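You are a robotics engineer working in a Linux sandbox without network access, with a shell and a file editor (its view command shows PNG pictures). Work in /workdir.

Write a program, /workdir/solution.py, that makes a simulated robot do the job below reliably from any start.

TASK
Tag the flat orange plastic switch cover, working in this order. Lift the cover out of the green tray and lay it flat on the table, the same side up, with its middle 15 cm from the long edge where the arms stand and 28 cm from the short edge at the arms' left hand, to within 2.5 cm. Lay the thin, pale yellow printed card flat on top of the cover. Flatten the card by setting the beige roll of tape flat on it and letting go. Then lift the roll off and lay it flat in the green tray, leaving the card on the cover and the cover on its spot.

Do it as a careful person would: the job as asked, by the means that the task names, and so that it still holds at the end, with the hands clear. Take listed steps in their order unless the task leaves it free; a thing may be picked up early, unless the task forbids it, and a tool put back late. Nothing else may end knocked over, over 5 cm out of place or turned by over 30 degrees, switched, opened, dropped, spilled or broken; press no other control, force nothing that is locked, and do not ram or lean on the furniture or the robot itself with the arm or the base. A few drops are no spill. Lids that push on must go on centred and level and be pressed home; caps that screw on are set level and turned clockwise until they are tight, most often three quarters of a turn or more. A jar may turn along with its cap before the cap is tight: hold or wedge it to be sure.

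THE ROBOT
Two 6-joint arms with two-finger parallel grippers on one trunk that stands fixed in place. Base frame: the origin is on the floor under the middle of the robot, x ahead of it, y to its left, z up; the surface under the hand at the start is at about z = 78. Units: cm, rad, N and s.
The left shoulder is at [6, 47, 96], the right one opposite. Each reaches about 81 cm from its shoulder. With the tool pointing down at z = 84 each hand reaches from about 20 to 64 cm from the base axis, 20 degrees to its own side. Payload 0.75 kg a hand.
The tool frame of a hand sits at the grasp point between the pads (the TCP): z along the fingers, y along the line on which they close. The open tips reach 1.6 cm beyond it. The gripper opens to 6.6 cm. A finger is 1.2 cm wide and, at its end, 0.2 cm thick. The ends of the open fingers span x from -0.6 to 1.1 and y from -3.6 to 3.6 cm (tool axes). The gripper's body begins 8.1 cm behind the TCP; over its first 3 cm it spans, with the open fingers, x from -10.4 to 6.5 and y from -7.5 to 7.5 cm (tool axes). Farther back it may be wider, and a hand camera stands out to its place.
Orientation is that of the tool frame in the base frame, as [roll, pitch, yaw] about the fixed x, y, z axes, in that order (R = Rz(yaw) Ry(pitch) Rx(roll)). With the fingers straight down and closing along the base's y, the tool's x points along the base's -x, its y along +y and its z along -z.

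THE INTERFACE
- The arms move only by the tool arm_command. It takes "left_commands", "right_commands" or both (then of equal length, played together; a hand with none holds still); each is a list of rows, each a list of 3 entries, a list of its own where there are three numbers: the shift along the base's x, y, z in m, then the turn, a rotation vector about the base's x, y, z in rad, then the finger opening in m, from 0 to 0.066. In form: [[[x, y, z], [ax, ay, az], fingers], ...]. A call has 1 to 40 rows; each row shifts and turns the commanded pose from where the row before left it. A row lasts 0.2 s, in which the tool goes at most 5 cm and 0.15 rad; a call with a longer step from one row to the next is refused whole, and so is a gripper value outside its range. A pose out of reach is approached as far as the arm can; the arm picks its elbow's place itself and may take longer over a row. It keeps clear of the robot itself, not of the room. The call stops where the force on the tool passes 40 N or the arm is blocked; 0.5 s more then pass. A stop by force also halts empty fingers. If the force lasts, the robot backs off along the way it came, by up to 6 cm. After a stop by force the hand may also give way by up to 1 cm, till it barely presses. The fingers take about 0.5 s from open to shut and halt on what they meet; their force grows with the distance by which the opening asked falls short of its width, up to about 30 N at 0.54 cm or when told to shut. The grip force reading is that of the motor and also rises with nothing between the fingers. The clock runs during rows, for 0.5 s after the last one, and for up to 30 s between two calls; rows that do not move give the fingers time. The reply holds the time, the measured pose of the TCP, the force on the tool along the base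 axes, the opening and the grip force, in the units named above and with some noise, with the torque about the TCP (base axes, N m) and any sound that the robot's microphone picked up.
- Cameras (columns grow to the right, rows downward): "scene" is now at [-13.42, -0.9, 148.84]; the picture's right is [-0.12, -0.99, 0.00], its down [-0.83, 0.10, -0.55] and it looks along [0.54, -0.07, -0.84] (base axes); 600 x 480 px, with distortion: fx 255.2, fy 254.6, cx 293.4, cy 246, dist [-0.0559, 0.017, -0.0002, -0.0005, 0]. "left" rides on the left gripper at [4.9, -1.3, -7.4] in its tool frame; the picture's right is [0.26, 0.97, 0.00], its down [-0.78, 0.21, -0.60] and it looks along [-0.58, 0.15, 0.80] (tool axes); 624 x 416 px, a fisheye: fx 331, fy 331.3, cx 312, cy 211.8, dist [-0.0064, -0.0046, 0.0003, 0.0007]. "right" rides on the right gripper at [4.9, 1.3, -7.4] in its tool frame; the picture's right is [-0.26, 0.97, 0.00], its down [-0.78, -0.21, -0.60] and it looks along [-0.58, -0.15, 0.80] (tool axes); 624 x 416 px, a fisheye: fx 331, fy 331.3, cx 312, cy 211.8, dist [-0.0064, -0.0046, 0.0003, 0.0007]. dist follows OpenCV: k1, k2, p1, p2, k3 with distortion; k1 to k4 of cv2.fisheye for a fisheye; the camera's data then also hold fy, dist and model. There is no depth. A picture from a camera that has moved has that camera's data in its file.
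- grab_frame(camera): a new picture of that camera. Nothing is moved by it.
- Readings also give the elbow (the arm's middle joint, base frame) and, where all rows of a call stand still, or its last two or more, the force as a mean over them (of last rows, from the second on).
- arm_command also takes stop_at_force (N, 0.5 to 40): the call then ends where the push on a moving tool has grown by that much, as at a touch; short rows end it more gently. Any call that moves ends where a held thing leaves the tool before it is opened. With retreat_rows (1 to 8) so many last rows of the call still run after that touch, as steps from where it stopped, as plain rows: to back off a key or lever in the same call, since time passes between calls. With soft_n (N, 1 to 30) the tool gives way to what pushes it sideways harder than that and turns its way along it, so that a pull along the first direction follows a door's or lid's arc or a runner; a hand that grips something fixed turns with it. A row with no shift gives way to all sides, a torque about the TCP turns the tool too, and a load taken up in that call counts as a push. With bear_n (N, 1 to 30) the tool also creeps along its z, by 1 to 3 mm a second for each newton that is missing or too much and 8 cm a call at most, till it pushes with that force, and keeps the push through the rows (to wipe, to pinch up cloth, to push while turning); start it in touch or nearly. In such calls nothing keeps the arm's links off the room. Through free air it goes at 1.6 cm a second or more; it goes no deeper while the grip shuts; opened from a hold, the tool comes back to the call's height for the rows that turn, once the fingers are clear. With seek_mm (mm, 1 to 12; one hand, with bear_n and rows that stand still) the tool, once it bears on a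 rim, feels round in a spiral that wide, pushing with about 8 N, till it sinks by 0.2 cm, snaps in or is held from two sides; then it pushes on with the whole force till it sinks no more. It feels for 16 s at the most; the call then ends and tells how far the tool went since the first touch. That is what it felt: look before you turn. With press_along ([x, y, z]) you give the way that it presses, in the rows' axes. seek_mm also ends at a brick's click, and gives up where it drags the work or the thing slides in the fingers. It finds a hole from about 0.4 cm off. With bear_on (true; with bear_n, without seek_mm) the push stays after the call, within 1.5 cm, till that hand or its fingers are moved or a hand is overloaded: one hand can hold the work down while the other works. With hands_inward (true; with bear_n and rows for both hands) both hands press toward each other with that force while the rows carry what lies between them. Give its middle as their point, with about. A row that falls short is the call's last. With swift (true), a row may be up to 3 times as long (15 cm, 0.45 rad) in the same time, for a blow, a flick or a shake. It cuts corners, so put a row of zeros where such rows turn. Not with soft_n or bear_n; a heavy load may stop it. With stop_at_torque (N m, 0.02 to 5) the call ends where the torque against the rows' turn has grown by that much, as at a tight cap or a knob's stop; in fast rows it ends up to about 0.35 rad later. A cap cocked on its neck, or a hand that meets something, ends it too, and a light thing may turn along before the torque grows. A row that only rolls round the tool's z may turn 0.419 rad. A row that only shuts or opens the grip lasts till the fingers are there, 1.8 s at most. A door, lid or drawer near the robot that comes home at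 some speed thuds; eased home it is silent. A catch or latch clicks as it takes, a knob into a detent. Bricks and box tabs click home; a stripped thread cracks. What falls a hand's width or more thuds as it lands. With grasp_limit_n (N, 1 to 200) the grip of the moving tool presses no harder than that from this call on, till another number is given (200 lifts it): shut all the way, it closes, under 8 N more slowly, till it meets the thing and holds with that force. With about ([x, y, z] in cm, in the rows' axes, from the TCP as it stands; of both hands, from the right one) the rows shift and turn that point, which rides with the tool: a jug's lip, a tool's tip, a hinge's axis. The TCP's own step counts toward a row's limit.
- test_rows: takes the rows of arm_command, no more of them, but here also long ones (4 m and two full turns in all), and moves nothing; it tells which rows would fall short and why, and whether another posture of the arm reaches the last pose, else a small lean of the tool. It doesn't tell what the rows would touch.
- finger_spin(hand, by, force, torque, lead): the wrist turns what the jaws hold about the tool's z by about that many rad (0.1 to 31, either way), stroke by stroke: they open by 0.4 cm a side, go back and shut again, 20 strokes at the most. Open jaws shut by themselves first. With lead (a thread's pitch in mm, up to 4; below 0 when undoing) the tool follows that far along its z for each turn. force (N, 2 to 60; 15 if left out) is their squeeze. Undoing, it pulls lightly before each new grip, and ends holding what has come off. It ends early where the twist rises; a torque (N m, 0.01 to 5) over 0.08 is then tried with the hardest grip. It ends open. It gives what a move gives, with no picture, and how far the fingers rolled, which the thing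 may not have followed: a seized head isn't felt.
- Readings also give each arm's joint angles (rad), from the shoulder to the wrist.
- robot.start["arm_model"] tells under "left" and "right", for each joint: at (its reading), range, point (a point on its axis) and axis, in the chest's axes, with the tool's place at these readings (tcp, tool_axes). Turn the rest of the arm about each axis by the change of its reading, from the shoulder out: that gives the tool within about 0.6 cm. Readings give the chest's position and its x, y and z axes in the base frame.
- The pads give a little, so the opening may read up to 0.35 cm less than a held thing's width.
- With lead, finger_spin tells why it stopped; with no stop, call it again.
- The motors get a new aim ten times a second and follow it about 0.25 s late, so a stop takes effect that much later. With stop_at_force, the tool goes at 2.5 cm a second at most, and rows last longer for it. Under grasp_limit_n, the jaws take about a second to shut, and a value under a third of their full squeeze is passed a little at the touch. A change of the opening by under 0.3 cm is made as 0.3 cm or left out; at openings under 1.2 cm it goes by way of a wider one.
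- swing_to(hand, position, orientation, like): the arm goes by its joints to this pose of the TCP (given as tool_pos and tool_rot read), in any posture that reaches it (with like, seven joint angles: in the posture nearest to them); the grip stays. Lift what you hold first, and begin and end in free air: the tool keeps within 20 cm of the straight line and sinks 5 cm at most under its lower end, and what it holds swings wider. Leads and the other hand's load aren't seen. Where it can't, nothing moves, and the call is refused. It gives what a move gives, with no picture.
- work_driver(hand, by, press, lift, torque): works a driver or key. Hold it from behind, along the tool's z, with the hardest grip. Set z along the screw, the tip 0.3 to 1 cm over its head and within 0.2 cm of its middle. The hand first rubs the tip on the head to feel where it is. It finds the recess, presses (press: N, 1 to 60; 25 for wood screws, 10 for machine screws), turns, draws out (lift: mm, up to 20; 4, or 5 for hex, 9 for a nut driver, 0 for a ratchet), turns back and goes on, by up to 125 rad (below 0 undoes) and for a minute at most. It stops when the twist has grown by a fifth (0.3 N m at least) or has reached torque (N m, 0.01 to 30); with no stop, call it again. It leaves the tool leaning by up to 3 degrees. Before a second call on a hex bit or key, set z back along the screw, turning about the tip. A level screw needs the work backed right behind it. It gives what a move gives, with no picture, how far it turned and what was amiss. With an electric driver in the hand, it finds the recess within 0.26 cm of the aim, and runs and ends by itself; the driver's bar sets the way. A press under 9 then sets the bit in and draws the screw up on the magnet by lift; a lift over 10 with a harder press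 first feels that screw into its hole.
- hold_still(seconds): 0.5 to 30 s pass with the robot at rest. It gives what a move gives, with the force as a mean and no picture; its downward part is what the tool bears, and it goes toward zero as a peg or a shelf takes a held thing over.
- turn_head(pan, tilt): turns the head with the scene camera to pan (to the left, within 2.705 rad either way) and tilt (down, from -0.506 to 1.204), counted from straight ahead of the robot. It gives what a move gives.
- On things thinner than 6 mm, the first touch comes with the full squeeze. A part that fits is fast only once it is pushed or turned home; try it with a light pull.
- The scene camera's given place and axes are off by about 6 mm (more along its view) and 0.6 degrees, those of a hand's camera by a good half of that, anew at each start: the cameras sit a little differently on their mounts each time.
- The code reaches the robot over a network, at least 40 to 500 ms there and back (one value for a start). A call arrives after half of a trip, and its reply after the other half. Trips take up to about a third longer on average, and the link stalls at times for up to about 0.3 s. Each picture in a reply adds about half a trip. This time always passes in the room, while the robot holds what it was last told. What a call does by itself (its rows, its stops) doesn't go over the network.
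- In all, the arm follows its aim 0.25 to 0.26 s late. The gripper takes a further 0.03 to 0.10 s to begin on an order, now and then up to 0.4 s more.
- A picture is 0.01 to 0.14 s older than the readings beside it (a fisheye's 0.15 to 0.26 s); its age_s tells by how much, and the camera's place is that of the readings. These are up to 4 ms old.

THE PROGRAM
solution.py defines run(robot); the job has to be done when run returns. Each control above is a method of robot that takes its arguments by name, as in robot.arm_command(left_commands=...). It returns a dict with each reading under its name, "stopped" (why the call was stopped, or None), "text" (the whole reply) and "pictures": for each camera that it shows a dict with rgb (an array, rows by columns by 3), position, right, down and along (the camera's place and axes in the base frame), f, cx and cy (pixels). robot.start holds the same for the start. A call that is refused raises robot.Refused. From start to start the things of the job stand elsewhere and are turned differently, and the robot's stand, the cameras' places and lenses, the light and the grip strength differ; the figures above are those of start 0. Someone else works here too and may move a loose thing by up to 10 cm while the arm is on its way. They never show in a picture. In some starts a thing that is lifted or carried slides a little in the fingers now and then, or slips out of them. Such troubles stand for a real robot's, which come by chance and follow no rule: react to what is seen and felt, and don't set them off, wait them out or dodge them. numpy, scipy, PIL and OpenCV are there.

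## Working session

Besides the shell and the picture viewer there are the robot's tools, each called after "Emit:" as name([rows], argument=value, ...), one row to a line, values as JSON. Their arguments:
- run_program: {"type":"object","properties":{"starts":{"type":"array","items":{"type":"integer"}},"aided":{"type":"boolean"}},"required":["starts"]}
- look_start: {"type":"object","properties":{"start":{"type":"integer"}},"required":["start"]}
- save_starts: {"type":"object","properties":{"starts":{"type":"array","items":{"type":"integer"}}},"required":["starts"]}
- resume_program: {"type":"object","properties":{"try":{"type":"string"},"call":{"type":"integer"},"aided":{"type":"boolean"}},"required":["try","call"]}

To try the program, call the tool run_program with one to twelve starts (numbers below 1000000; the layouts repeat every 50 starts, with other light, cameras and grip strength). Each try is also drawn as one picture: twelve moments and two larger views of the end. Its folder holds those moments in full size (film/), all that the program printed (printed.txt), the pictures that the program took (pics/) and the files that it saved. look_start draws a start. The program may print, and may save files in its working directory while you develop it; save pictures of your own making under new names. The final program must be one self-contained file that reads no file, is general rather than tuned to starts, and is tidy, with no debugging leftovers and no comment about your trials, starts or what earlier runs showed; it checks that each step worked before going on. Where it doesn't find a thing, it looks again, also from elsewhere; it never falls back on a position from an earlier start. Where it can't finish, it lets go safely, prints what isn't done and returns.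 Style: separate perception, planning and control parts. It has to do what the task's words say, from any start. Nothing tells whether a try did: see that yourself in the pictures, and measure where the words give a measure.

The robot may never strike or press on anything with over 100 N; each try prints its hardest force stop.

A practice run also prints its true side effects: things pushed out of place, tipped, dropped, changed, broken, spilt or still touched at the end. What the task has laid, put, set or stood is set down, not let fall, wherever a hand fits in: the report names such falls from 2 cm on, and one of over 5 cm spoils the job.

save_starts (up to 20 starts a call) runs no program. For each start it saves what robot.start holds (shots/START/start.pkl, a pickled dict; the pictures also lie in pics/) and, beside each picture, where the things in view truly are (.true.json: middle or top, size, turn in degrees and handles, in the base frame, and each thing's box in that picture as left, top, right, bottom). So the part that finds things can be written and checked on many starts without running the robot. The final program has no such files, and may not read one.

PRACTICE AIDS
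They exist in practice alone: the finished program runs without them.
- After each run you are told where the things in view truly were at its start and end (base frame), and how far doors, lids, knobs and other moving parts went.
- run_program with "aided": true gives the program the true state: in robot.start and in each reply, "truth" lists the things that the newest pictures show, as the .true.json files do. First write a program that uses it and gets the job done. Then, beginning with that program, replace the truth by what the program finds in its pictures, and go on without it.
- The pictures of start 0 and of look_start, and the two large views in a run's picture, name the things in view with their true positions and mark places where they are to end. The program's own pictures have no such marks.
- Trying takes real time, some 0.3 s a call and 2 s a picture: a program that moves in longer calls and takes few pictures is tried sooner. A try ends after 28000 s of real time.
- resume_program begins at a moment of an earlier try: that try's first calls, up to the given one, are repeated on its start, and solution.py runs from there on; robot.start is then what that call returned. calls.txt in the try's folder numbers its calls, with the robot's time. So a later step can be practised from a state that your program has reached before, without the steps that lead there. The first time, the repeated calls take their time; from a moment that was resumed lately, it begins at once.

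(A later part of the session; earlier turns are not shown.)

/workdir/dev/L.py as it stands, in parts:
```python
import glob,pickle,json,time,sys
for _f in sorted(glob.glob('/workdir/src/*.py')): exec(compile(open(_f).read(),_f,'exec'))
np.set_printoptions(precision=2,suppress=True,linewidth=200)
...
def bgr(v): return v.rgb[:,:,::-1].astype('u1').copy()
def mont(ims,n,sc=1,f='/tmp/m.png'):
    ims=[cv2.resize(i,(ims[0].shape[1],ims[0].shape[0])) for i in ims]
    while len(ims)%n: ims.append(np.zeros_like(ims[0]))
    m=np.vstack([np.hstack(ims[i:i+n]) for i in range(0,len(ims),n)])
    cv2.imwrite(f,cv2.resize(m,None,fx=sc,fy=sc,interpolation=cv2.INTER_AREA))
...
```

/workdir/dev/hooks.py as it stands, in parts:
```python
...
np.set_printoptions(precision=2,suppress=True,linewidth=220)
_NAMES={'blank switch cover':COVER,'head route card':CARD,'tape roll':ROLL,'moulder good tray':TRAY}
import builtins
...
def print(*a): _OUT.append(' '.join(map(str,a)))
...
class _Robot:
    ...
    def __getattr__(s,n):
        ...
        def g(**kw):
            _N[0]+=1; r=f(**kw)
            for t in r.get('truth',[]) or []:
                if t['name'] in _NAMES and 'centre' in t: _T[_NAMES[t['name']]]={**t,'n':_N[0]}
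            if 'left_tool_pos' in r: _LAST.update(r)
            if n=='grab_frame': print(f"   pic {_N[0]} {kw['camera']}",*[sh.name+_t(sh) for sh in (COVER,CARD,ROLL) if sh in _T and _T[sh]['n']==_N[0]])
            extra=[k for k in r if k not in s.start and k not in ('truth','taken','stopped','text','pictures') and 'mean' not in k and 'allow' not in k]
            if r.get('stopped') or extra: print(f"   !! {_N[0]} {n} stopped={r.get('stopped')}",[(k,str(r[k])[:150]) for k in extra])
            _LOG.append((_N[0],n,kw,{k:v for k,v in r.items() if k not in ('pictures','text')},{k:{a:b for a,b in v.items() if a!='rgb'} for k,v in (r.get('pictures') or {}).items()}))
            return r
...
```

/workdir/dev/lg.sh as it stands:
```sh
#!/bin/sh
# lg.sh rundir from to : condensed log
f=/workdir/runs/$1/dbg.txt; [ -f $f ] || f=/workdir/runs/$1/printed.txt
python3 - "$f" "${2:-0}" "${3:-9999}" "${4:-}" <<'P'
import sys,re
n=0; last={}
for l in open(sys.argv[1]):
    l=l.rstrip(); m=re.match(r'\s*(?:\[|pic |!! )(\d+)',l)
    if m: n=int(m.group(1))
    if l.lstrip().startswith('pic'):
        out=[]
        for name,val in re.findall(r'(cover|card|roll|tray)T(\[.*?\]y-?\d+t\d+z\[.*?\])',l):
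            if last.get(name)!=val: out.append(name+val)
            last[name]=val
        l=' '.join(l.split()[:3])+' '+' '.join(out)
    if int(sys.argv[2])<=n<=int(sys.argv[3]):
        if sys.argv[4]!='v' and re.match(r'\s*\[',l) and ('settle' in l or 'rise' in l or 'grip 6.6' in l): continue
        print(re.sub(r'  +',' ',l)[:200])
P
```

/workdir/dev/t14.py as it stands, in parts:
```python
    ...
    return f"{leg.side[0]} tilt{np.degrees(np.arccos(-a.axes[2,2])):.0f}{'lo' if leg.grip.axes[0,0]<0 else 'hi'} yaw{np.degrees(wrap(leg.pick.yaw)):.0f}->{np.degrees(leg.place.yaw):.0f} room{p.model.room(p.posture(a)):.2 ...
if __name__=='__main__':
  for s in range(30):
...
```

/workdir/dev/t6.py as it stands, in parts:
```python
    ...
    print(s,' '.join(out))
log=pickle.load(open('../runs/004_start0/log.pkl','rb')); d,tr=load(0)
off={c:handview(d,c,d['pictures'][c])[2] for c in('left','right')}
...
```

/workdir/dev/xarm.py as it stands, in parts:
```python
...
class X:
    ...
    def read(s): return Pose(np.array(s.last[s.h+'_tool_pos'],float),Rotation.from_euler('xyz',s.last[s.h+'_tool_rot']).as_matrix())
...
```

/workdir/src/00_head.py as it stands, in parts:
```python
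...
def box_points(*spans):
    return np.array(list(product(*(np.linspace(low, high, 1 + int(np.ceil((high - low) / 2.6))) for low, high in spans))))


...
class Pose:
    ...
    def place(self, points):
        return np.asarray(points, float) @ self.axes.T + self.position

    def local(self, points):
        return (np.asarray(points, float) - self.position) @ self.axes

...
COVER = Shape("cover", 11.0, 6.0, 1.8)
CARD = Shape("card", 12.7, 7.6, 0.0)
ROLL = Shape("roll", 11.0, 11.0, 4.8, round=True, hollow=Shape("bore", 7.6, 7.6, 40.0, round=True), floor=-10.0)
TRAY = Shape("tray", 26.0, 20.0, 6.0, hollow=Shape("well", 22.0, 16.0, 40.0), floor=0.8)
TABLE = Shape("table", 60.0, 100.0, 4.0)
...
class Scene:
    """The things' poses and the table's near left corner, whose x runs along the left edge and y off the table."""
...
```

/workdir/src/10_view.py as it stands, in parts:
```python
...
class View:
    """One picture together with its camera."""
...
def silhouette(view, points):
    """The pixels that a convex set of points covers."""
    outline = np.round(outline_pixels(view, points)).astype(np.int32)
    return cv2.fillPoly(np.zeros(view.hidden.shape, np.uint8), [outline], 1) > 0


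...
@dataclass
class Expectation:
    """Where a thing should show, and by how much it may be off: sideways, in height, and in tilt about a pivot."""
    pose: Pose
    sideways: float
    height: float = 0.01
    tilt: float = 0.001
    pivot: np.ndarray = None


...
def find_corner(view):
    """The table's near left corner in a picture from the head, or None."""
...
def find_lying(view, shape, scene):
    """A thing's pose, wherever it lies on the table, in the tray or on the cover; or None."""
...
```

View /workdir/runs/010_start1/film.png

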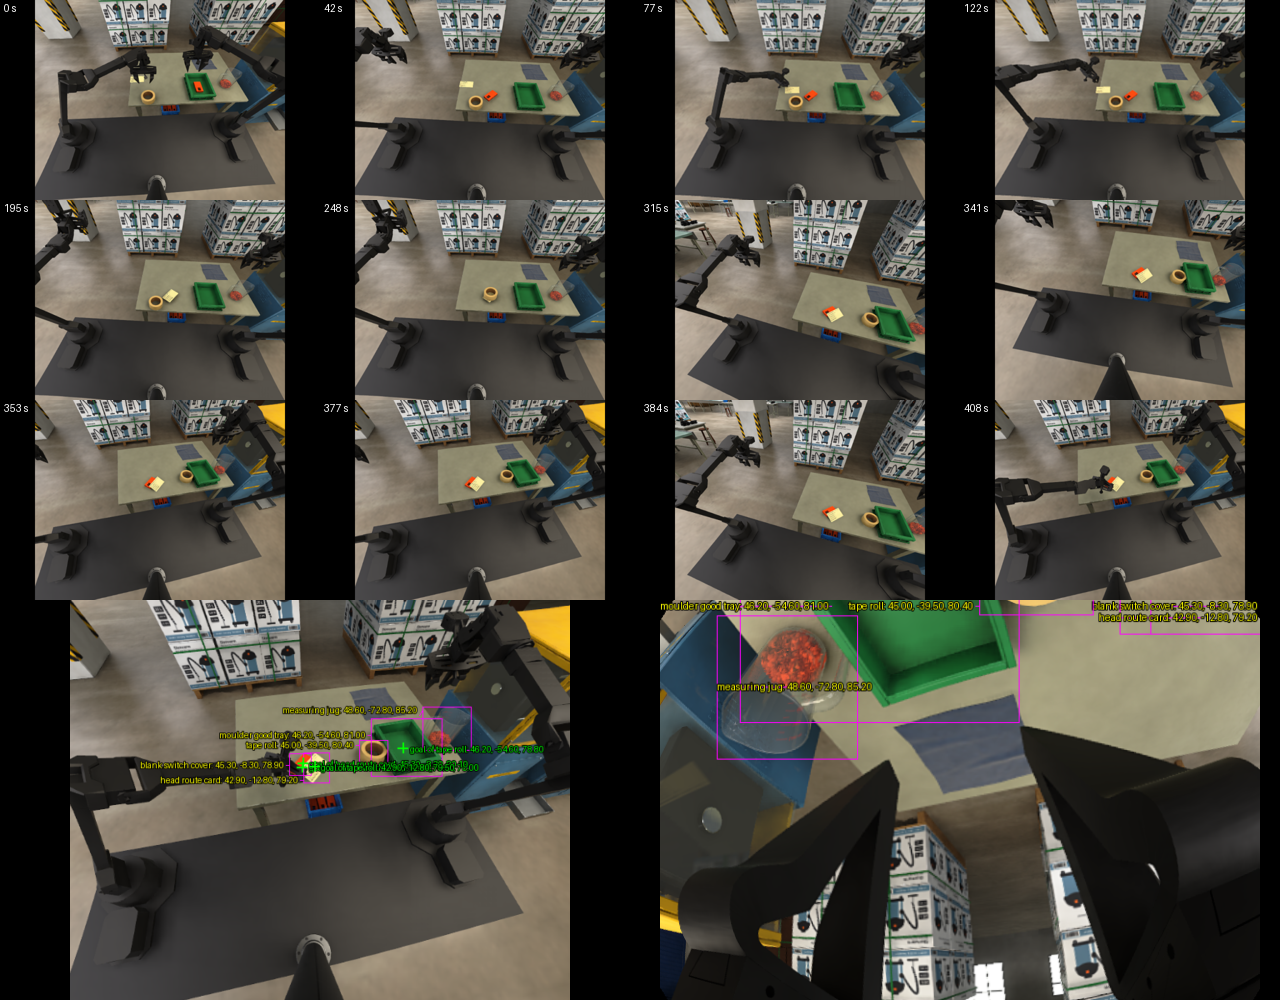

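```bash
cd /workdir; dev/lg.sh 010_start1 125 160 v; echo; echo ======3; dev/lg.sh 010_start3 55 113; echo ======4;  dev/lg.sh 010_start4 22 112
```

```text
pic 127 scene card[44.5, -8.1, 79.8]y-37t0z[79.8, 79.8] roll[44.3, -7.8, 82.2]y52t0z[79.8, 84.6]
SURVEY corner [30.04 20.2 78. ]y-0 tray[ 15.16 -58.86 -0. ]y-0 cover[ 15.49 -28.12 -0. ]y-44 card[ 14.56 -27.88 1.8 ]y-37 roll[ 14.34 -27.57 1.8 ]y2
LEG roll right tilt10lo [44.32 -7.41 79.8 ]y62 -> [ 45.07 -38.69 78.8 ]y60
 [128 t236] r at[ 39.4 -48.17 113.87] w6.59 grip 6.6 0.1
 [129 t239] r at[ 42.13 -11.75 93.57] w6.59 swing_to err[-0.23 -0.63 -0.44][-0.2 0.9 -0.2] q [ 0.75 0.45 1.37 0.07 1.18 -0.36]
pic 130 right 
 locate roll exp [44.32 -7.41 79.8 ]y62 -> [ 42.91 -10.29 79.8 ]y62 lean[-12.6 7.5 0. ] rise0.60 vis0.93 m0.82 odd3.4
Setback: the roll isn't where it was
 [131 t242] r at[ 42.81 -10.99 98.72] w6.59 let_go err[0.42 0.48 0.57][ 0.7 -0.6 0.2]
 [132 t244] r at[ 42.85 -10.95 103.69] w6.59 rise err[ 0.04 0.04 -0.03][ 0.1 -0.1 0.3]
pic 135 scene 
SURVEY corner [30.04 20.2 78. ]y-0 tray[ 15.16 -58.85 -0. ]y-0 cover[ 15.49 -28.12 -0. ]y-44 card[ 14.56 -27.88 1.8 ]y-37 roll[ 14.33 -27.58 1.8 ]y-7
LEG roll right tilt0lo [44.31 -7.41 79.8 ]y53 -> [ 45.07 -38.68 78.8 ]y60
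 [136 t250] r at[ 39.47 -48.63 113.81] w6.59 grip 6.6 0.1
 [137 t254] r at[42.67 -9.7 93.83] w6.59 swing_to err[-0.14 -0.29 -0.77][-0.7 1.1 -0.1] q [ 0.79 0.65 1.01 0.01 1.51 -0.14]
pic 138 right 
 locate roll exp [44.31 -7.41 79.8 ]y53 -> [44.11 -7.87 79.8 ]y53 lean[-2.6 1.9 0. ] rise-0.06 vis0.91 m0.95 odd0.7
 [139 t256] r at[ 47.86 -10.13 89.91] w4.37 pick err[-0.24 0.17 -0.29][0.4 0.1 0. ]
 [140 t257] r at[ 47.87 -10.17 87.27] w4.37 settle err[-0.23 0.13 0.07][ 0.3 -0.1 0. ]
 [141 t258] r at[ 48.18 -10.42 87.05] w4.37 settle err[ 0.08 -0.12 -0.15][-0.1 0.1 -0.2]
 [142 t259] r at[ 48.29 -10.3 87.26] w4.37 settle err[ 0.19 -0. 0.06][ 0. -0.1 -0.2]
 [143 t260] r at[ 48.26 -10.15 87.17] w4.37 settle err[ 0.16 0.15 -0.03][ 0.3 -0.4 0. ]
pic 144 right 
 locate roll exp [44.11 -7.87 79.8 ]y53 -> [44.32 -8.17 79.8 ]y53 lean[-5.8 0.8 -0.1] rise-0.02 vis0.53 m0.70 odd2.9
 [145 t263] r at[ 48.03 -10.7 83.28] w4.37 pick err[-0.28 -0.11 -0.42][-0.6 0.3 -0.1]
 [146 t264] r at[ 48.41 -10.48 83.61] w4.37 pick err[ 0.1 0.11 -0.09][ 0.3 -0.3 -0. ]
 [147 t266] r at[ 48.52 -10.43 83.78] w1.94 grip 0.0 21.2
 [148 t271] r at[ 49.65 -40.56 89.95] w1.89 put err[0.18 0.6 0.17][ 1.5 0.5 -0.4]
pic 149 right card[42.9, -12.8, 79.2]y-45t18z[78.0, 80.4] roll[45.5, -38.1, 86.6]y66t15z[82.6, 90.7]
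 inspect roll rel None nofit
 [150 t273] r at[ 49.26 -41.2 84.09] w1.89 settle err[-0.21 -0.04 0.31][ 0. -0.4 0.3]
 [151 t276] r at[ 49.26 -41.21 84.06] w1.89 touch_down F [-0.4, 1.92, 7.07]
 [152 t278] r at[ 49.27 -41.2 84.08] w4.38 grip 4.4 0.0
 [153 t281] r at[ 49.48 -41.45 91.01] w4.38 put err[ 0.29 -0.19 -0.07][-0.1 0.2 0.1]
pic 156 scene roll[45.0, -39.5, 80.4]y69t0z[78.0, 82.8]
pic 158 scene 
pic 160 scene 
SURVEY corner [30.28 20. 78. ]y-0 tray[ 16.25 -73.84 -0. ]y3 cover[ 15.49 -28.12 -0. ]y-44 card[ 13.54 -32.85 0. ]y-43 roll[ 14.86 -58.97 -0. ]y-2
DRAG (array([38. , -3.72, 0. ]), True, np.float64(46.0))

======3
pic 56 left 
 locate card exp [56.28 20.12 78. ]y-42 -> [56.19 20.2 78. ]y-42 lean[ 2.6 -4.6 4. ] rise0.15 vis0.78 m0.99 odd0.1
 [58 t94] l at[54.11 26.25 79.97] w1.45 take_card err[ 0.05 -0.02 -0.05][-0.2 0.4 0.1]
 [59 t96] l at[54.13 26.22 79.9 ] w0.00 grip 0.0 27.9
pic 60 left card[57.9, 21.6, 79.0]y-43t8z[78.0, 80.0]
 shows_card True
LAY az0 dip32 card[43.78 -4.48 79.8 ]y15 cover[44.03 -4.48 78. ]y31 cost4.5
 [61 t101] l at[37.59 -5.43 89.87] w0.00 lay_card err[ 0.52 0.08 -0.43][ 2.6 -0.3 -0.3]
pic 62 left card[43.0, -6.5, 84.7]y14t39z[80.1, 89.3]
 locate cover exp [44.03 -4.48 78. ]y31 -> [45.07 -3.95 78. ]y31 lean[ 3.4 2.9 -2.7] rise-0.64 vis0.57 m0.94 odd2.3
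LAY az0 dip32 card[44.82 -3.95 79.8 ]y15 cover[45.07 -3.95 78. ]y31 cost4.6
 [63 t103] l at[39.92 -2.5 88.6 ] w0.00 lay_card err[-0.2 -0.02 -0.2 ][ 0.4 0.2 -0.3]
 [66 t108] l at[39.92 -2.33 82.46] w6.60 lay_card err[ 0.08 0.15 -0.08][0.1 0.2 0.4]
 [67 t110] l at[37.31 -2.14 82.2 ] w6.60 lay_card err[ 0.39 0.19 -0.26][ 0.1 -0.3 0.1]
 [68 t112] l at[35.39 -2.31 88.3 ] w6.60 lay_card err[ 0.08 -0.17 0.1 ][-0.4 -0.1 0.2]
pic 71 scene card[47.7, -4.2, 79.8]y16t0z[79.8, 79.9]
SURVEY corner [30.56 25.7 78. ]y-0 tray[ 11.65 -54.54 -0. ]y-1 cover[ 15.75 -27.81 -0. ]y31 card[ 17.82 -28.95 1.8 ]y16 roll[ 5.98 -10.23 -0. ]y1
LEG roll left tilt10lo [36.52 15.46 78. ]y-105 -> [46.25 -2.15 79.8 ]y-105
 [75 t128] l at[37.95 19.71 90.92] w6.60 swing_to err[ 0.37 0.19 -1.29][1.3 0.5 0.4] q [ 0.64 0.27 1.73 0.17 1.1 -1.25]
pic 76 left 
 locate roll exp [36.52 15.46 78. ]y-105 -> [36.28 12.15 78. ]y-105 lean[-11.3 0.8 0. ] rise0.72 vis0.98 m0.70 odd2.8
Setback: the roll isn't where it was
 [77 t130] l at[38.13 20.87 95.37] w6.60 let_go err[-0.07 -0.18 -0.03][-0. 0.1 -0.5]
pic 81 scene 
SURVEY corner [30.83 25.58 78. ]y-0 tray[ 11.39 -54.41 -0. ]y-1 cover[ 15.75 -27.81 -0. ]y31 card[ 17.56 -28.83 1.8 ]y16 roll[ 5.72 -10.11 -0. ]y1
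LEG roll left tilt28lo [36.52 15.46 78. ]y0 -> [46.51 -2.27 79.8 ]y-30
 [83 t142] l at[29.49 15.83 90.14] w6.60 swing_to err[-0.13 0.42 -0.32][ 1.2 -0.1 0.4] q [ 1.2 0.25 1.93 -0.64 1.07 1.5 ]
pic 84 left 
 locate roll exp [36.52 15.46 78. ]y0 -> [35.83 14.12 78. ]y0 lean[2.6 3.8 0.4] rise-0.33 vis0.84 m1.00 odd3.7
 [85 t144] l at[33. 18.55 88.07] w4.37 pick err[ 0.03 -0.2 0.21][-0.3 0.2 0.1]
pic 89 left 
 locate roll exp [35.83 14.12 78. ]y0 -> [35.54 13.72 78. ]y0 lean[2.7 2.1 0.4] rise-0.15 vis0.47 m1.00 odd1.8
pic 91 left 
 locate roll exp [35.54 13.72 78. ]y0 -> [35.55 13.81 78. ]y0 lean[2.6 2.2 0.4] rise-0.17 vis0.51 m1.00 odd0.1
 [92 t150] l at[35.66 18.51 81.78] w4.37 pick err[-0.11 0.05 -0.29][0.2 0.2 0.3]
 [93 t152] l at[35.75 18.41 81.79] w1.88 grip 0.0 33.1
 [94 t155] l at[47.8 0.1 85.39] w1.51 put err[-0.27 0.11 -1.2 ][ 0.4 1.1 -0.1]
pic 95 left cover[47.4, -9.9, 78.9]y12t0z[78.0, 79.8] card[48.8, -11.3, 79.8]y0t0z[79.8, 79.9] roll[45.3, -2.1, 80.9]y-55t6z[77.8, 84.1]
 inspect roll rel None nofit
 [98 t161] l at[48.23 -0.03 84.73] w1.51 touch_down F [1.93, -2.42, 5.79]
 [99 t162] l at[48.37 0.06 84.63] w4.41 grip 4.4 0.0
 [100 t165] l at[45.71 1.52 90.69] w4.41 put err[ 0.24 -0.19 -0.09][ 0.3 -0. -0.1]
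pic 103 scene cover[47.5, -10.3, 78.9]y12t0z[78.0, 79.8] card[49.0, -11.7, 79.8]y0t0z[79.8, 79.9] roll[45.6, -2.4, 80.4]y-55t0z[78.0, 82.8]
SURVEY corner [30.93 25.7 78. ]y-0 tray[ 11.4 -54.49 -0. ]y-1 cover[ 15.75 -27.81 -0. ]y31 card[ 20.36 -36.75 0. ]y1 roll[ 13.93 -27.42 1.8 ]y-6
DRAG None
Setback: no way was found to slide the card
pic 105 scene 
SURVEY corner [30.93 25.7 78. ]y-0 tray[ 11.4 -54.5 -0. ]y-1 cover[ 15.75 -27.81 -0. ]y31 card[ 20.37 -36.75 0. ]y1 roll[ 13.99 -27.46 1.8 ]y1
DRAG None
Setback: no way was found to slide the card
pic 107 scene 
SURVEY corner [30.93 25.7 78. ]y-0 tray[ 11.4 -54.49 -0. ]y-1 cover[ 15.75 -27.81 -0. ]y31 card[ 20.36 -36.75 0. ]y1 roll[ 13.93 -27.42 1.8 ]y-6
DRAG None
Setback: no way was found to slide the card
pic 109 scene 
SURVEY corner [30.93 25.7 78. ]y-0 tray[ 11.4 -54.49 -0. ]y-1 cover[ 15.75 -27.81 -0. ]y31 card[ 20.37 -36.75 0. ]y1 roll[ 13.93 -27.42 1.8 ]y-5
DRAG None
Setback: no way was found to slide the card
pic 111 scene 
SURVEY corner [30.93 25.7 78. ]y-0 tray[ 11.4 -54.48 -0. ]y-1 cover[ 15.75 -27.81 -0. ]y31 card[ 20.37 -36.75 0. ]y1 roll[ 13.94 -27.42 1.8 ]y3
DRAG None
Setback: no way was found to slide the card
pic 113 scene 
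SURVEY corner [30.93 25.7 78. ]y-0 tray[ 11.4 -54.49 -0. ]y-1 cover[ 15.75 -27.81 -0. ]y31 card[ 20.37 -36.75 0. ]y1 roll[ 13.92 -27.43 1.8 ]y-15
DRAG None
Setback: no way was found to slide the card
======4
 [22 t36] r at[45.47 -6.98 80.43] w5.88 touch_down F [1.5, 0.97, 8.65]
 [24 t40] r at[44.06 -7.87 86.7 ] w6.60 put err[ 0.12 0.14 -0.2 ][-0.1 0.2 -0.3]
pic 27 scene cover[45.9, -7.8, 78.9]y31t0z[78.0, 79.8]
SURVEY corner [30.08 20.6 78. ]y-0 tray[ 22.19 -54.64 -0. ]y-1 cover[ 16.04 -27.7 -0. ]y30 card[32.1 -4.78 0. ]y-8 roll[ 10.36 -10.53 -0. ]y0
DRAG (array([32.1, -1.3, 0. ]), True, np.float64(22.0))
 [29 t53] l at[60.06 20.22 85.72] w6.60 swing_to err[-0.06 0.52 -1.55][0.8 2.1 0. ] q [ 0.45 0.76 1.12 0.03 0.92 -1.65]
pic 30 left 
 locate card exp [62.16 15.68 78. ]y-9 -> [61.7 14.86 78. ]y-9 lean[-1. 0.1 -1.4] rise0.03 vis0.86 m1.00 odd0.2
 edge [29.63 20.18 78. ]y-0 card rel [32.1 -5.18 0. ]
 [31 t56] l at[59.79 13.28 83. ] w0.00 drag_card err[-0.16 0.01 0.02][ 0.3 -0.1 -0.3]
 [34 t61] l at[60.01 13.01 79.49] w0.00 touch_down F [-2.57, 1.63, 8.47]
 [38 t68] l at[59.99 16.74 79.49] w0.00 rub [0.02 3.79 0. ]
 [40 t72] l at[60.17 22.08 88.22] w6.60 drag_card err[ 0.52 -0.53 0.95][-0.7 -0.6 -0.2]
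pic 41 left card[61.6, 18.9, 78.0]y-9t0z[78.0, 78.0]
 locate card exp [61.68 18.59 78. ]y-9 -> [61.45 18.78 78. ]y-9 lean[-0.8 -0.2 -1.4] rise0.05 vis0.87 m1.00 odd0.4
 edge [29.64 22.57 78. ]y-0 card rel [31.82 -3.65 0. ]
 [42 t75] l at[59.54 17.44 83.18] w0.00 drag_card err[-0.16 0.25 0.2 ][-0. -0.2 0.2]
 [45 t81] l at[60.1 16.76 79.5 ] w0.00 touch_down F [-0.97, 1.03, 8.73]
 [49 t87] l at[60.44 19.01 79.49] w0.00 rub [0.29 2.35 0. ]
 !! 51 arm_command stopped=None [('heard', 'thud')]
 [51 t91] l at[59.75 24.63 87.63] w6.57 drag_card err[ 0. -0.42 0.36][-0.4 0.2 -0.1]
pic 52 left 
 locate card exp [61.79 21.03 78. ]y-9 -> None nofit
Setback: the left hand doesn't see the card
 [53 t94] l at[58.58 25.33 91.55] w6.57 let_go err[ 0.12 -0.06 0.21][-0.1 -0.1 0. ]
pic 57 scene 
pic 59 scene 
pic 61 scene 
pic 63 scene 
Setback: not all things were found on the table
pic 65 scene 
pic 67 scene 
pic 69 scene 
pic 71 scene 
Setback: not all things were found on the table
pic 73 scene 
pic 75 scene 
pic 77 scene 
pic 79 scene 
Setback: not all things were found on the table
pic 81 scene 
pic 83 scene 
pic 85 scene 
pic 87 scene 
Setback: not all things were found on the table
pic 89 scene 
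pic 91 scene 
pic 93 scene 
pic 95 scene 
Setback: not all things were found on the table
pic 97 scene 
pic 99 scene 
pic 101 scene 
pic 103 scene 
Setback: not all things were found on the table
pic 105 scene 
SURVEY corner [30.23 20.6 78. ]y-0 tray[ 22.16 -54.62 -0. ]y-0 cover[ 15.94 -27.68 -0. ]y31 card[36.21 13.02 0. ]y36 roll[ 10.23 -10.52 -0. ]y0
DRAG (array([30. , -3.43, 0. ]), True, np.float64(22.0))
 [107 t161] l at[60.64 35.83 84.8 ] w6.57 swing_to err[-0.28 0.13 -1.54][0.2 1. 0.2] q [ 0.18 0.61 1.43 0.08 0.75 -0.24]
pic 108 left 
 locate card exp [66.53 33.38 78. ]y36 -> None nofit
Setback: the left hand doesn't see the card
 [109 t163] l at[59.62 36.15 88.5 ] w6.57 let_go err[ 0.3 -0.24 -0.03][-0.5 0.5 -0.4]
```

```bash
cd /workdir; cat > dev/R.py <<'E'
import sys,glob,pickle,json,re,os,cv2,numpy as np
src=''.join(open(f).read() for f in sorted(glob.glob('/workdir/src/*.py')))
exec(compile(src,'src','exec'),globals())
np.set_printoptions(precision=2,suppress=True,linewidth=200)
NAMES={'blank switch cover':COVER,'head route card':CARD,'tape roll':ROLL,'moulder good tray':TRAY}
class _U(pickle.Unpickler):
    def find_class(s,m,n): return globals()[n] if n in ('Pose','Expectation','Bias','Doubt','Scene','Shape') else super().find_class(m,n)
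def rdir(run): return run if os.path.isdir(run) else '/workdir/runs/'+run
def load(run):
    d=rdir(run); L=_U(open(d+'/log.pkl','rb')).load()
    files=sorted(f for f in glob.glob(d+'/pics/*.png') if not os.path.basename(f).startswith('000_'))
    out={}; k=0
    for n,name,kw,r,p in L:
        if name=='grab_frame':
            c=kw['camera']
            while k<len(files) and c not in os.path.basename(files[k]): k+=1
            if k<len(files): out[n]=dict(file=files[k],meta=p[c],reply=r,camera=c); k+=1
    return out
def pic(e): return {**e['meta'],'rgb':cv2.imread(e['file'])[...,::-1].copy()}
def truth(e): return {NAMES[t['name']]:t for t in e['reply'].get('truth',[]) if t['name'] in NAMES and 'centre' in t}
def montage(ims,n=3,sc=0.8,out='/tmp/m.png'):
    res=[]
    for label,im in ims:
        im=np.ascontiguousarray(im)
        if im.shape[:2]==(480,600): im=im[70:290,170:500]
        im=cv2.resize(im,(int(624*sc),int(416*sc)),interpolation=cv2.INTER_AREA if im.shape[1]>624*sc else cv2.INTER_CUBIC)
        cv2.putText(im,label,(3,16),0,0.5,(255,0,255),2); res.append(im)
    while len(res)%n: res.append(np.zeros_like(res[0]))
    cv2.imwrite(out,np.vstack([np.hstack(res[i:i+n]) for i in range(0,len(res),n)]))
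if __name__=='__main__':
    ims=[]
    for a in sys.argv[3:]:
        run,ns=a.split(':'); P=load(run)
        ims+=[(f'{run[-7:]}:{n}',cv2.imread(P[int(n)]['file'])) for n in ns.split(',')]
    montage(ims,int(sys.argv[1]),float(sys.argv[2]))
E
python3 dev/R.py 4 0.62 010_start1:27,63,130,144,117,149 010_start4:30,41 010_start3:76,95,60,62
```

```text
(no output)
```

View /tmp/m.png

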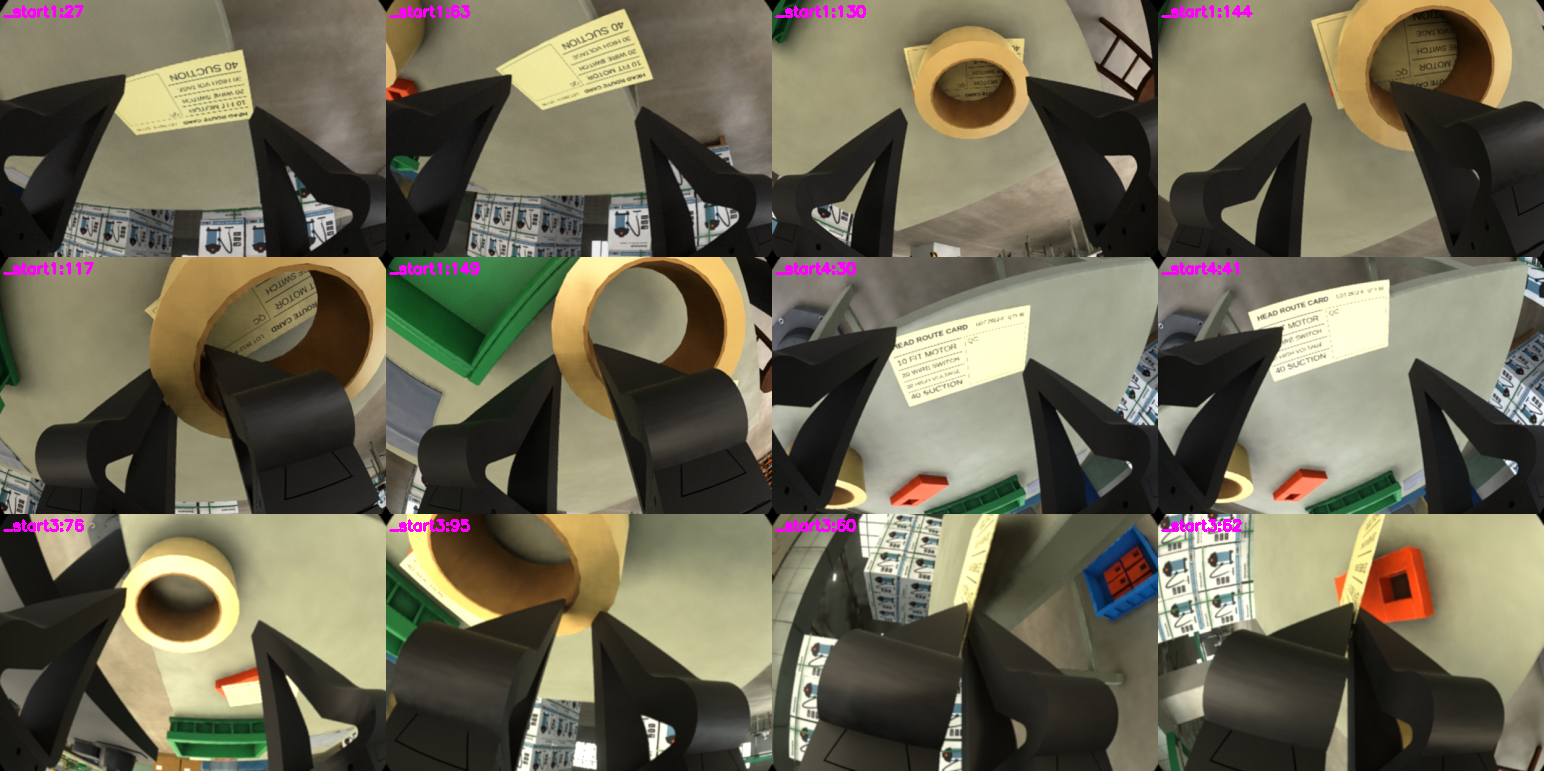

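```bash
cd /workdir; dev/lg.sh 010_start3 24 60 v; python3 dev/R.py 3 0.8 010_start3:53,56,60 010_start5:62,63,64 2>&1 | tail -1; grep -n "pic" runs/010_start5/printed.txt | cut -c1-20 | tr '\n' ' '
```

```text
 [24 t43] l at[53.01 22.24 85.29] w6.60 swing_to err[-0.15 0.23 -1.05][0.4 1.3 0. ] q [ 0.48 0.52 1.57 0.02 0.68 -0.03]
pic 25 left 
 locate card exp [58.49 19.12 78. ]y-42 -> [57.55 18.05 78. ]y-42 lean[-0. 0.9 -1.9] rise-0.12 vis0.89 m1.00 odd0.3
 edge [29.72 25.03 78. ]y-0 card rel [27.84 -6.92 0. ]
 [26 t45] l at[56.51 16.82 82.95] w0.00 drag_card err[ 0.12 0.18 -0.21][ 0.2 -0.1 -0.2]
 [27 t46] l at[56.4 16.75 80.6 ] w0.00 settle err[ 0.01 0.11 -0.06][ 0. -0.1 -0.1]
 [29 t51] l at[56.52 16.62 79.83] w0.00 touch_down F [1.21, 0.32, 8.44]
 [33 t56] l at[56.5 19.81 79.82] w0.00 rub [0.01 3.23 0. ]
 [34 t58] l at[56.18 19.95 82.79] w0.00 rise err[-0.32 0.14 -1.03][1. 1.3 0. ]
 [35 t60] l at[52.4 23.81 86.7 ] w6.60 drag_card err[ 0.2 -0.32 0.36][-0.4 -0.1 -0.3]
pic 36 left card[57.6, 21.5, 78.0]y-43t0z[78.0, 78.0]
 locate card exp [57.53 21.24 78. ]y-42 -> [57.46 21.18 78. ]y-42 lean[ 0.1 1. -1.9] rise-0.11 vis0.97 m1.00 odd0.1
 edge [29.72 25.33 78. ]y-0 card rel [27.75 -4.09 0. ]
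 [37 t63] l at[56.2 19.91 83.1 ] w0.00 drag_card err[-0.1 0.14 -0.05][-0.1 0. 0.5]
 [38 t64] l at[56.47 19.71 80.87] w0.00 settle err[ 0.17 -0.06 0.22][-0.3 -0.5 0.2]
 [40 t69] l at[56.6 19.64 79.84] w0.00 touch_down F [0.13, 0.72, 8.56]
 [46 t74] l at[56.69 19.97 79.83] w0.00 rub [0.09 0.41 0. ]
 [47 t76] l at[56.55 20.07 82.81] w0.00 rise err[-0.14 0.1 -1.02][0.8 1. 0.2]
 [48 t78] l at[52.41 23.92 87.09] w6.60 drag_card err[ 0.19 -0.48 0.76][-0.2 -0.4 -0.2]
pic 49 left card[57.8, 21.8, 78.0]y-43t0z[78.0, 78.0]
 locate card exp [57.55 21.51 78. ]y-42 -> [57.57 21.46 78. ]y-42 lean[ 0. 1.1 -1.9] rise-0.11 vis0.97 m1.00 odd0.1
 edge [29.72 25.23 78. ]y-0 card rel [27.85 -3.7 0. ]
PINCH az-58 dip8 grip[-6.13 3.17 0. ] cost7.4
 [50 t81] l at[52.39 23.95 87.11] w6.60 grip 6.6 0.0
 [53 t90] l at[52.03 31.79 84.45] w6.60 swing_to err[-0.69 0.03 -0.6 ][0.1 1.9 0.8] q [-0.04 0.69 2.05 -1.12 -1.22 1.96]
pic 54 left 
 locate card exp [57.57 21.46 78. ]y-42 -> [56.28 20.12 78. ]y-42 lean[ 2.5 -4.5 4. ] rise0.16 vis0.67 m1.00 odd1.2
 [55 t91] l at[52.6 28.84 80.01] w6.60 settle err[ 0.09 0.11 -0.05][-0.2 -0.5 0.3]
pic 56 left 
 locate card exp [56.28 20.12 78. ]y-42 -> [56.19 20.2 78. ]y-42 lean[ 2.6 -4.6 4. ] rise0.15 vis0.78 m0.99 odd0.1
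 [57 t93] l at[54.06 26.27 80.02] w6.60 settle err[ 0. 0.03 -0.03][ 0.3 -0. 0.1]
 [58 t94] l at[54.11 26.25 79.97] w1.45 take_card err[ 0.05 -0.02 -0.05][-0.2 0.4 0.1]
 [59 t96] l at[54.13 26.22 79.9 ] w0.00 grip 0.0 27.9
pic 60 left card[57.9, 21.6, 79.0]y-43t8z[78.0, 80.0]
 shows_card True
LAY az0 dip32 card[43.78 -4.48 79.8 ]y15 cover[44.03 -4.48 78. ]y31 cost4.5
KeyError: 53
1:   pic 4 scene cov 6:   pic 7 right cov 8:  [8 t13] r at[ 45 15:   pic 15 right c 18:   pic 17 right c 20:  [18 t22] r at[  23:   pic 21 right c 29:   pic 29 scene c 34:   pic 32 left co 43:   pic 42 left co 49:   pic 47 left co 52:   pic 49 left co 59:   pic 55 left co 63:   pic 57 left co 72:   pic 66 scene c 77:   pic 71 left co 79:  [72 t119] l at[ 81:   pic 74 left co 83:  [75 t122] l at[ 86:   pic 78 left co 93:   pic 87 scene c 98:   pic 90 right c 100:  [91 t150] r at 107:   pic 98 right  109:  [99 t158] r at 112:   pic 102 right 118:   pic 110 scene 
```

```bash
cd /workdir; cat > dev/sv.py <<'E'
# evaluates read_scene on all logged scene pictures
exec(open('/workdir/dev/R.py').read().split("if __name__")[0])
from multiprocessing import Pool
def one(run):
    P=load(run); out=[]; seen=set()
    for n,e in P.items():
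        if e['camera']!='scene': continue
        tb=[t for t in e['reply'].get('truth',[]) if t['name']=='moulder table']
        T=truth(e)
        if not tb or CARD not in T: continue
        key=(tuple(e['reply'].get('head pan, tilt',[])),np.round(e['meta']['along'],1).tobytes(),tuple(T[CARD]['centre']))
        if key in seen: continue
        seen.add(key)
        c=np.array([tb[0]['top'][0]-20,tb[0]['top'][1]+50])
        view=View(pic(e)); corner=find_corner(view)
        if corner is None: out.append(f'{run[-11:]} {n} no corner'); continue
        view.hidden |= ~silhouette(view, corner.place(box_points((-1.5, TABLE.length), (-85.0, 9.0), (0.0, 8.0))))
        sc=Scene(corner,{}); s=f'{run[-11:]} {n:3d} az{np.arctan2(e["meta"]["along"][1],e["meta"]["along"][0]):.2f} c{corner.position[:2]-c}'
        for sh in (TRAY,COVER,CARD,ROLL):
            p=find_lying(view,sh,sc)
            if p is not None: sc.poses[sh]=p
            if sh in T and sh is not TRAY: s+=f' {sh.name}'+('-' if p is None else str((corner.local(p.position)[:2]-(np.array(T[sh]['centre'][:2])-c)).round(1)))
        out.append(s)
    return out
if __name__=='__main__':
    runs=sorted(sum([glob.glob('/workdir/runs/'+a) for a in sys.argv[1:]],[]))
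    with Pool(os.cpu_count()) as p:
        for o in p.map(one,runs): print('\n'.join(o))
E
nproc; time python3 dev/sv.py '009*' '010*'
```

```text
2
/009_start0   4 az0.05 c[0.21 1.18] cover[0.2 0. ] card[-0.1  0.6] roll[0.  0.3]
/009_start0  77 az0.05 c[0.26 1.3 ] cover- card[ 2.  -0.1] roll[-0.   0.2]
/009_start0 102 az0.05 c[0.22 1.3 ] cover- card- roll[ 1.8 -0.2]
/010_start1   4 az0.05 c[-0.06  0.2 ] cover[0.3 0.3] card[0.1 0.2] roll[0.3 0.1]
/010_start1  49 az0.05 c[-0.06  0.2 ] cover[0.2 0.2] card[0.2 0.2] roll[0.3 0.1]
/010_start1  68 az0.05 c[-0.06  0.2 ] cover[0.2 0.2] card[0.2 0.2] roll[0.3 0.1]
/010_start1 105 az0.05 c[0.18 0.32] cover- card[1.5 0. ] roll[ 0.1 -0. ]
/010_start1 156 az0.05 c[0.18 0.2 ] cover- card- roll[-0.1  0.5]
/010_start1 158 az0.30 c[0.04 0.18] cover- card- roll[-0.2  0.5]
/010_start1 160 az-0.20 c[0.28 0.  ] cover- card[ 0.6 -0.1] roll[-0.1  0.5]
/010_start1 186 az0.15 c[-0.02  0.1 ] cover- card- roll[-0.1  0.6]
/010_start2   4 az0.05 c[-0.4   1.08] cover[ 0.4 -0.4] card[0.4 0.2] roll[0.2 0.1]
/010_start2  62 az0.05 c[-0.67  1.42] cover- card[ 2.  -0.5] roll[ 0.5 -0.3]
/010_start3   4 az0.05 c[0.66 0.7 ] cover[0.1 0.3] card[0.2 0.2] roll[0.2 0.1]
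/010_start3  71 az0.05 c[0.56 0.7 ] cover- card[1.6 0.1] roll[0.3 0.1]
/010_start3 103 az0.05 c[0.93 0.7 ] cover- card[ 1.4 -0. ] roll[-0.1  0. ]
/010_start4   4 az0.05 c[0.18 0.6 ] cover[-0.   0.1] card[0.2 0.2] roll[0.1 0.1]
/010_start5   4 az0.05 c[0.1  0.18] cover[ 0.3 -0.6] card[0.6 0.2] roll[0.3 0. ]
/010_start5  66 az0.05 c[ 0.26 -0.04] cover- card[ 1.6 -0. ] roll[0.2 0.2]
/010_start5  87 az0.05 c[ 0.26 -0.04] cover- card- roll[1.9 0.1]
/010_start6   4 az0.05 c[-1.02 -0.52] cover[ 0.8 -0.1] card[0.1 0.1] roll[0.3 0.1]
/010_start6  65 az0.05 c[-0.86 -0.65] cover- card[1.5 0.1] roll[0.2 0.3]
/010_start6  85 az0.05 c[-1.02 -0.52] cover- card- roll[1.7 0. ]
real	0m7.933s
user	0m14.403s
sys	0m0.250s
```

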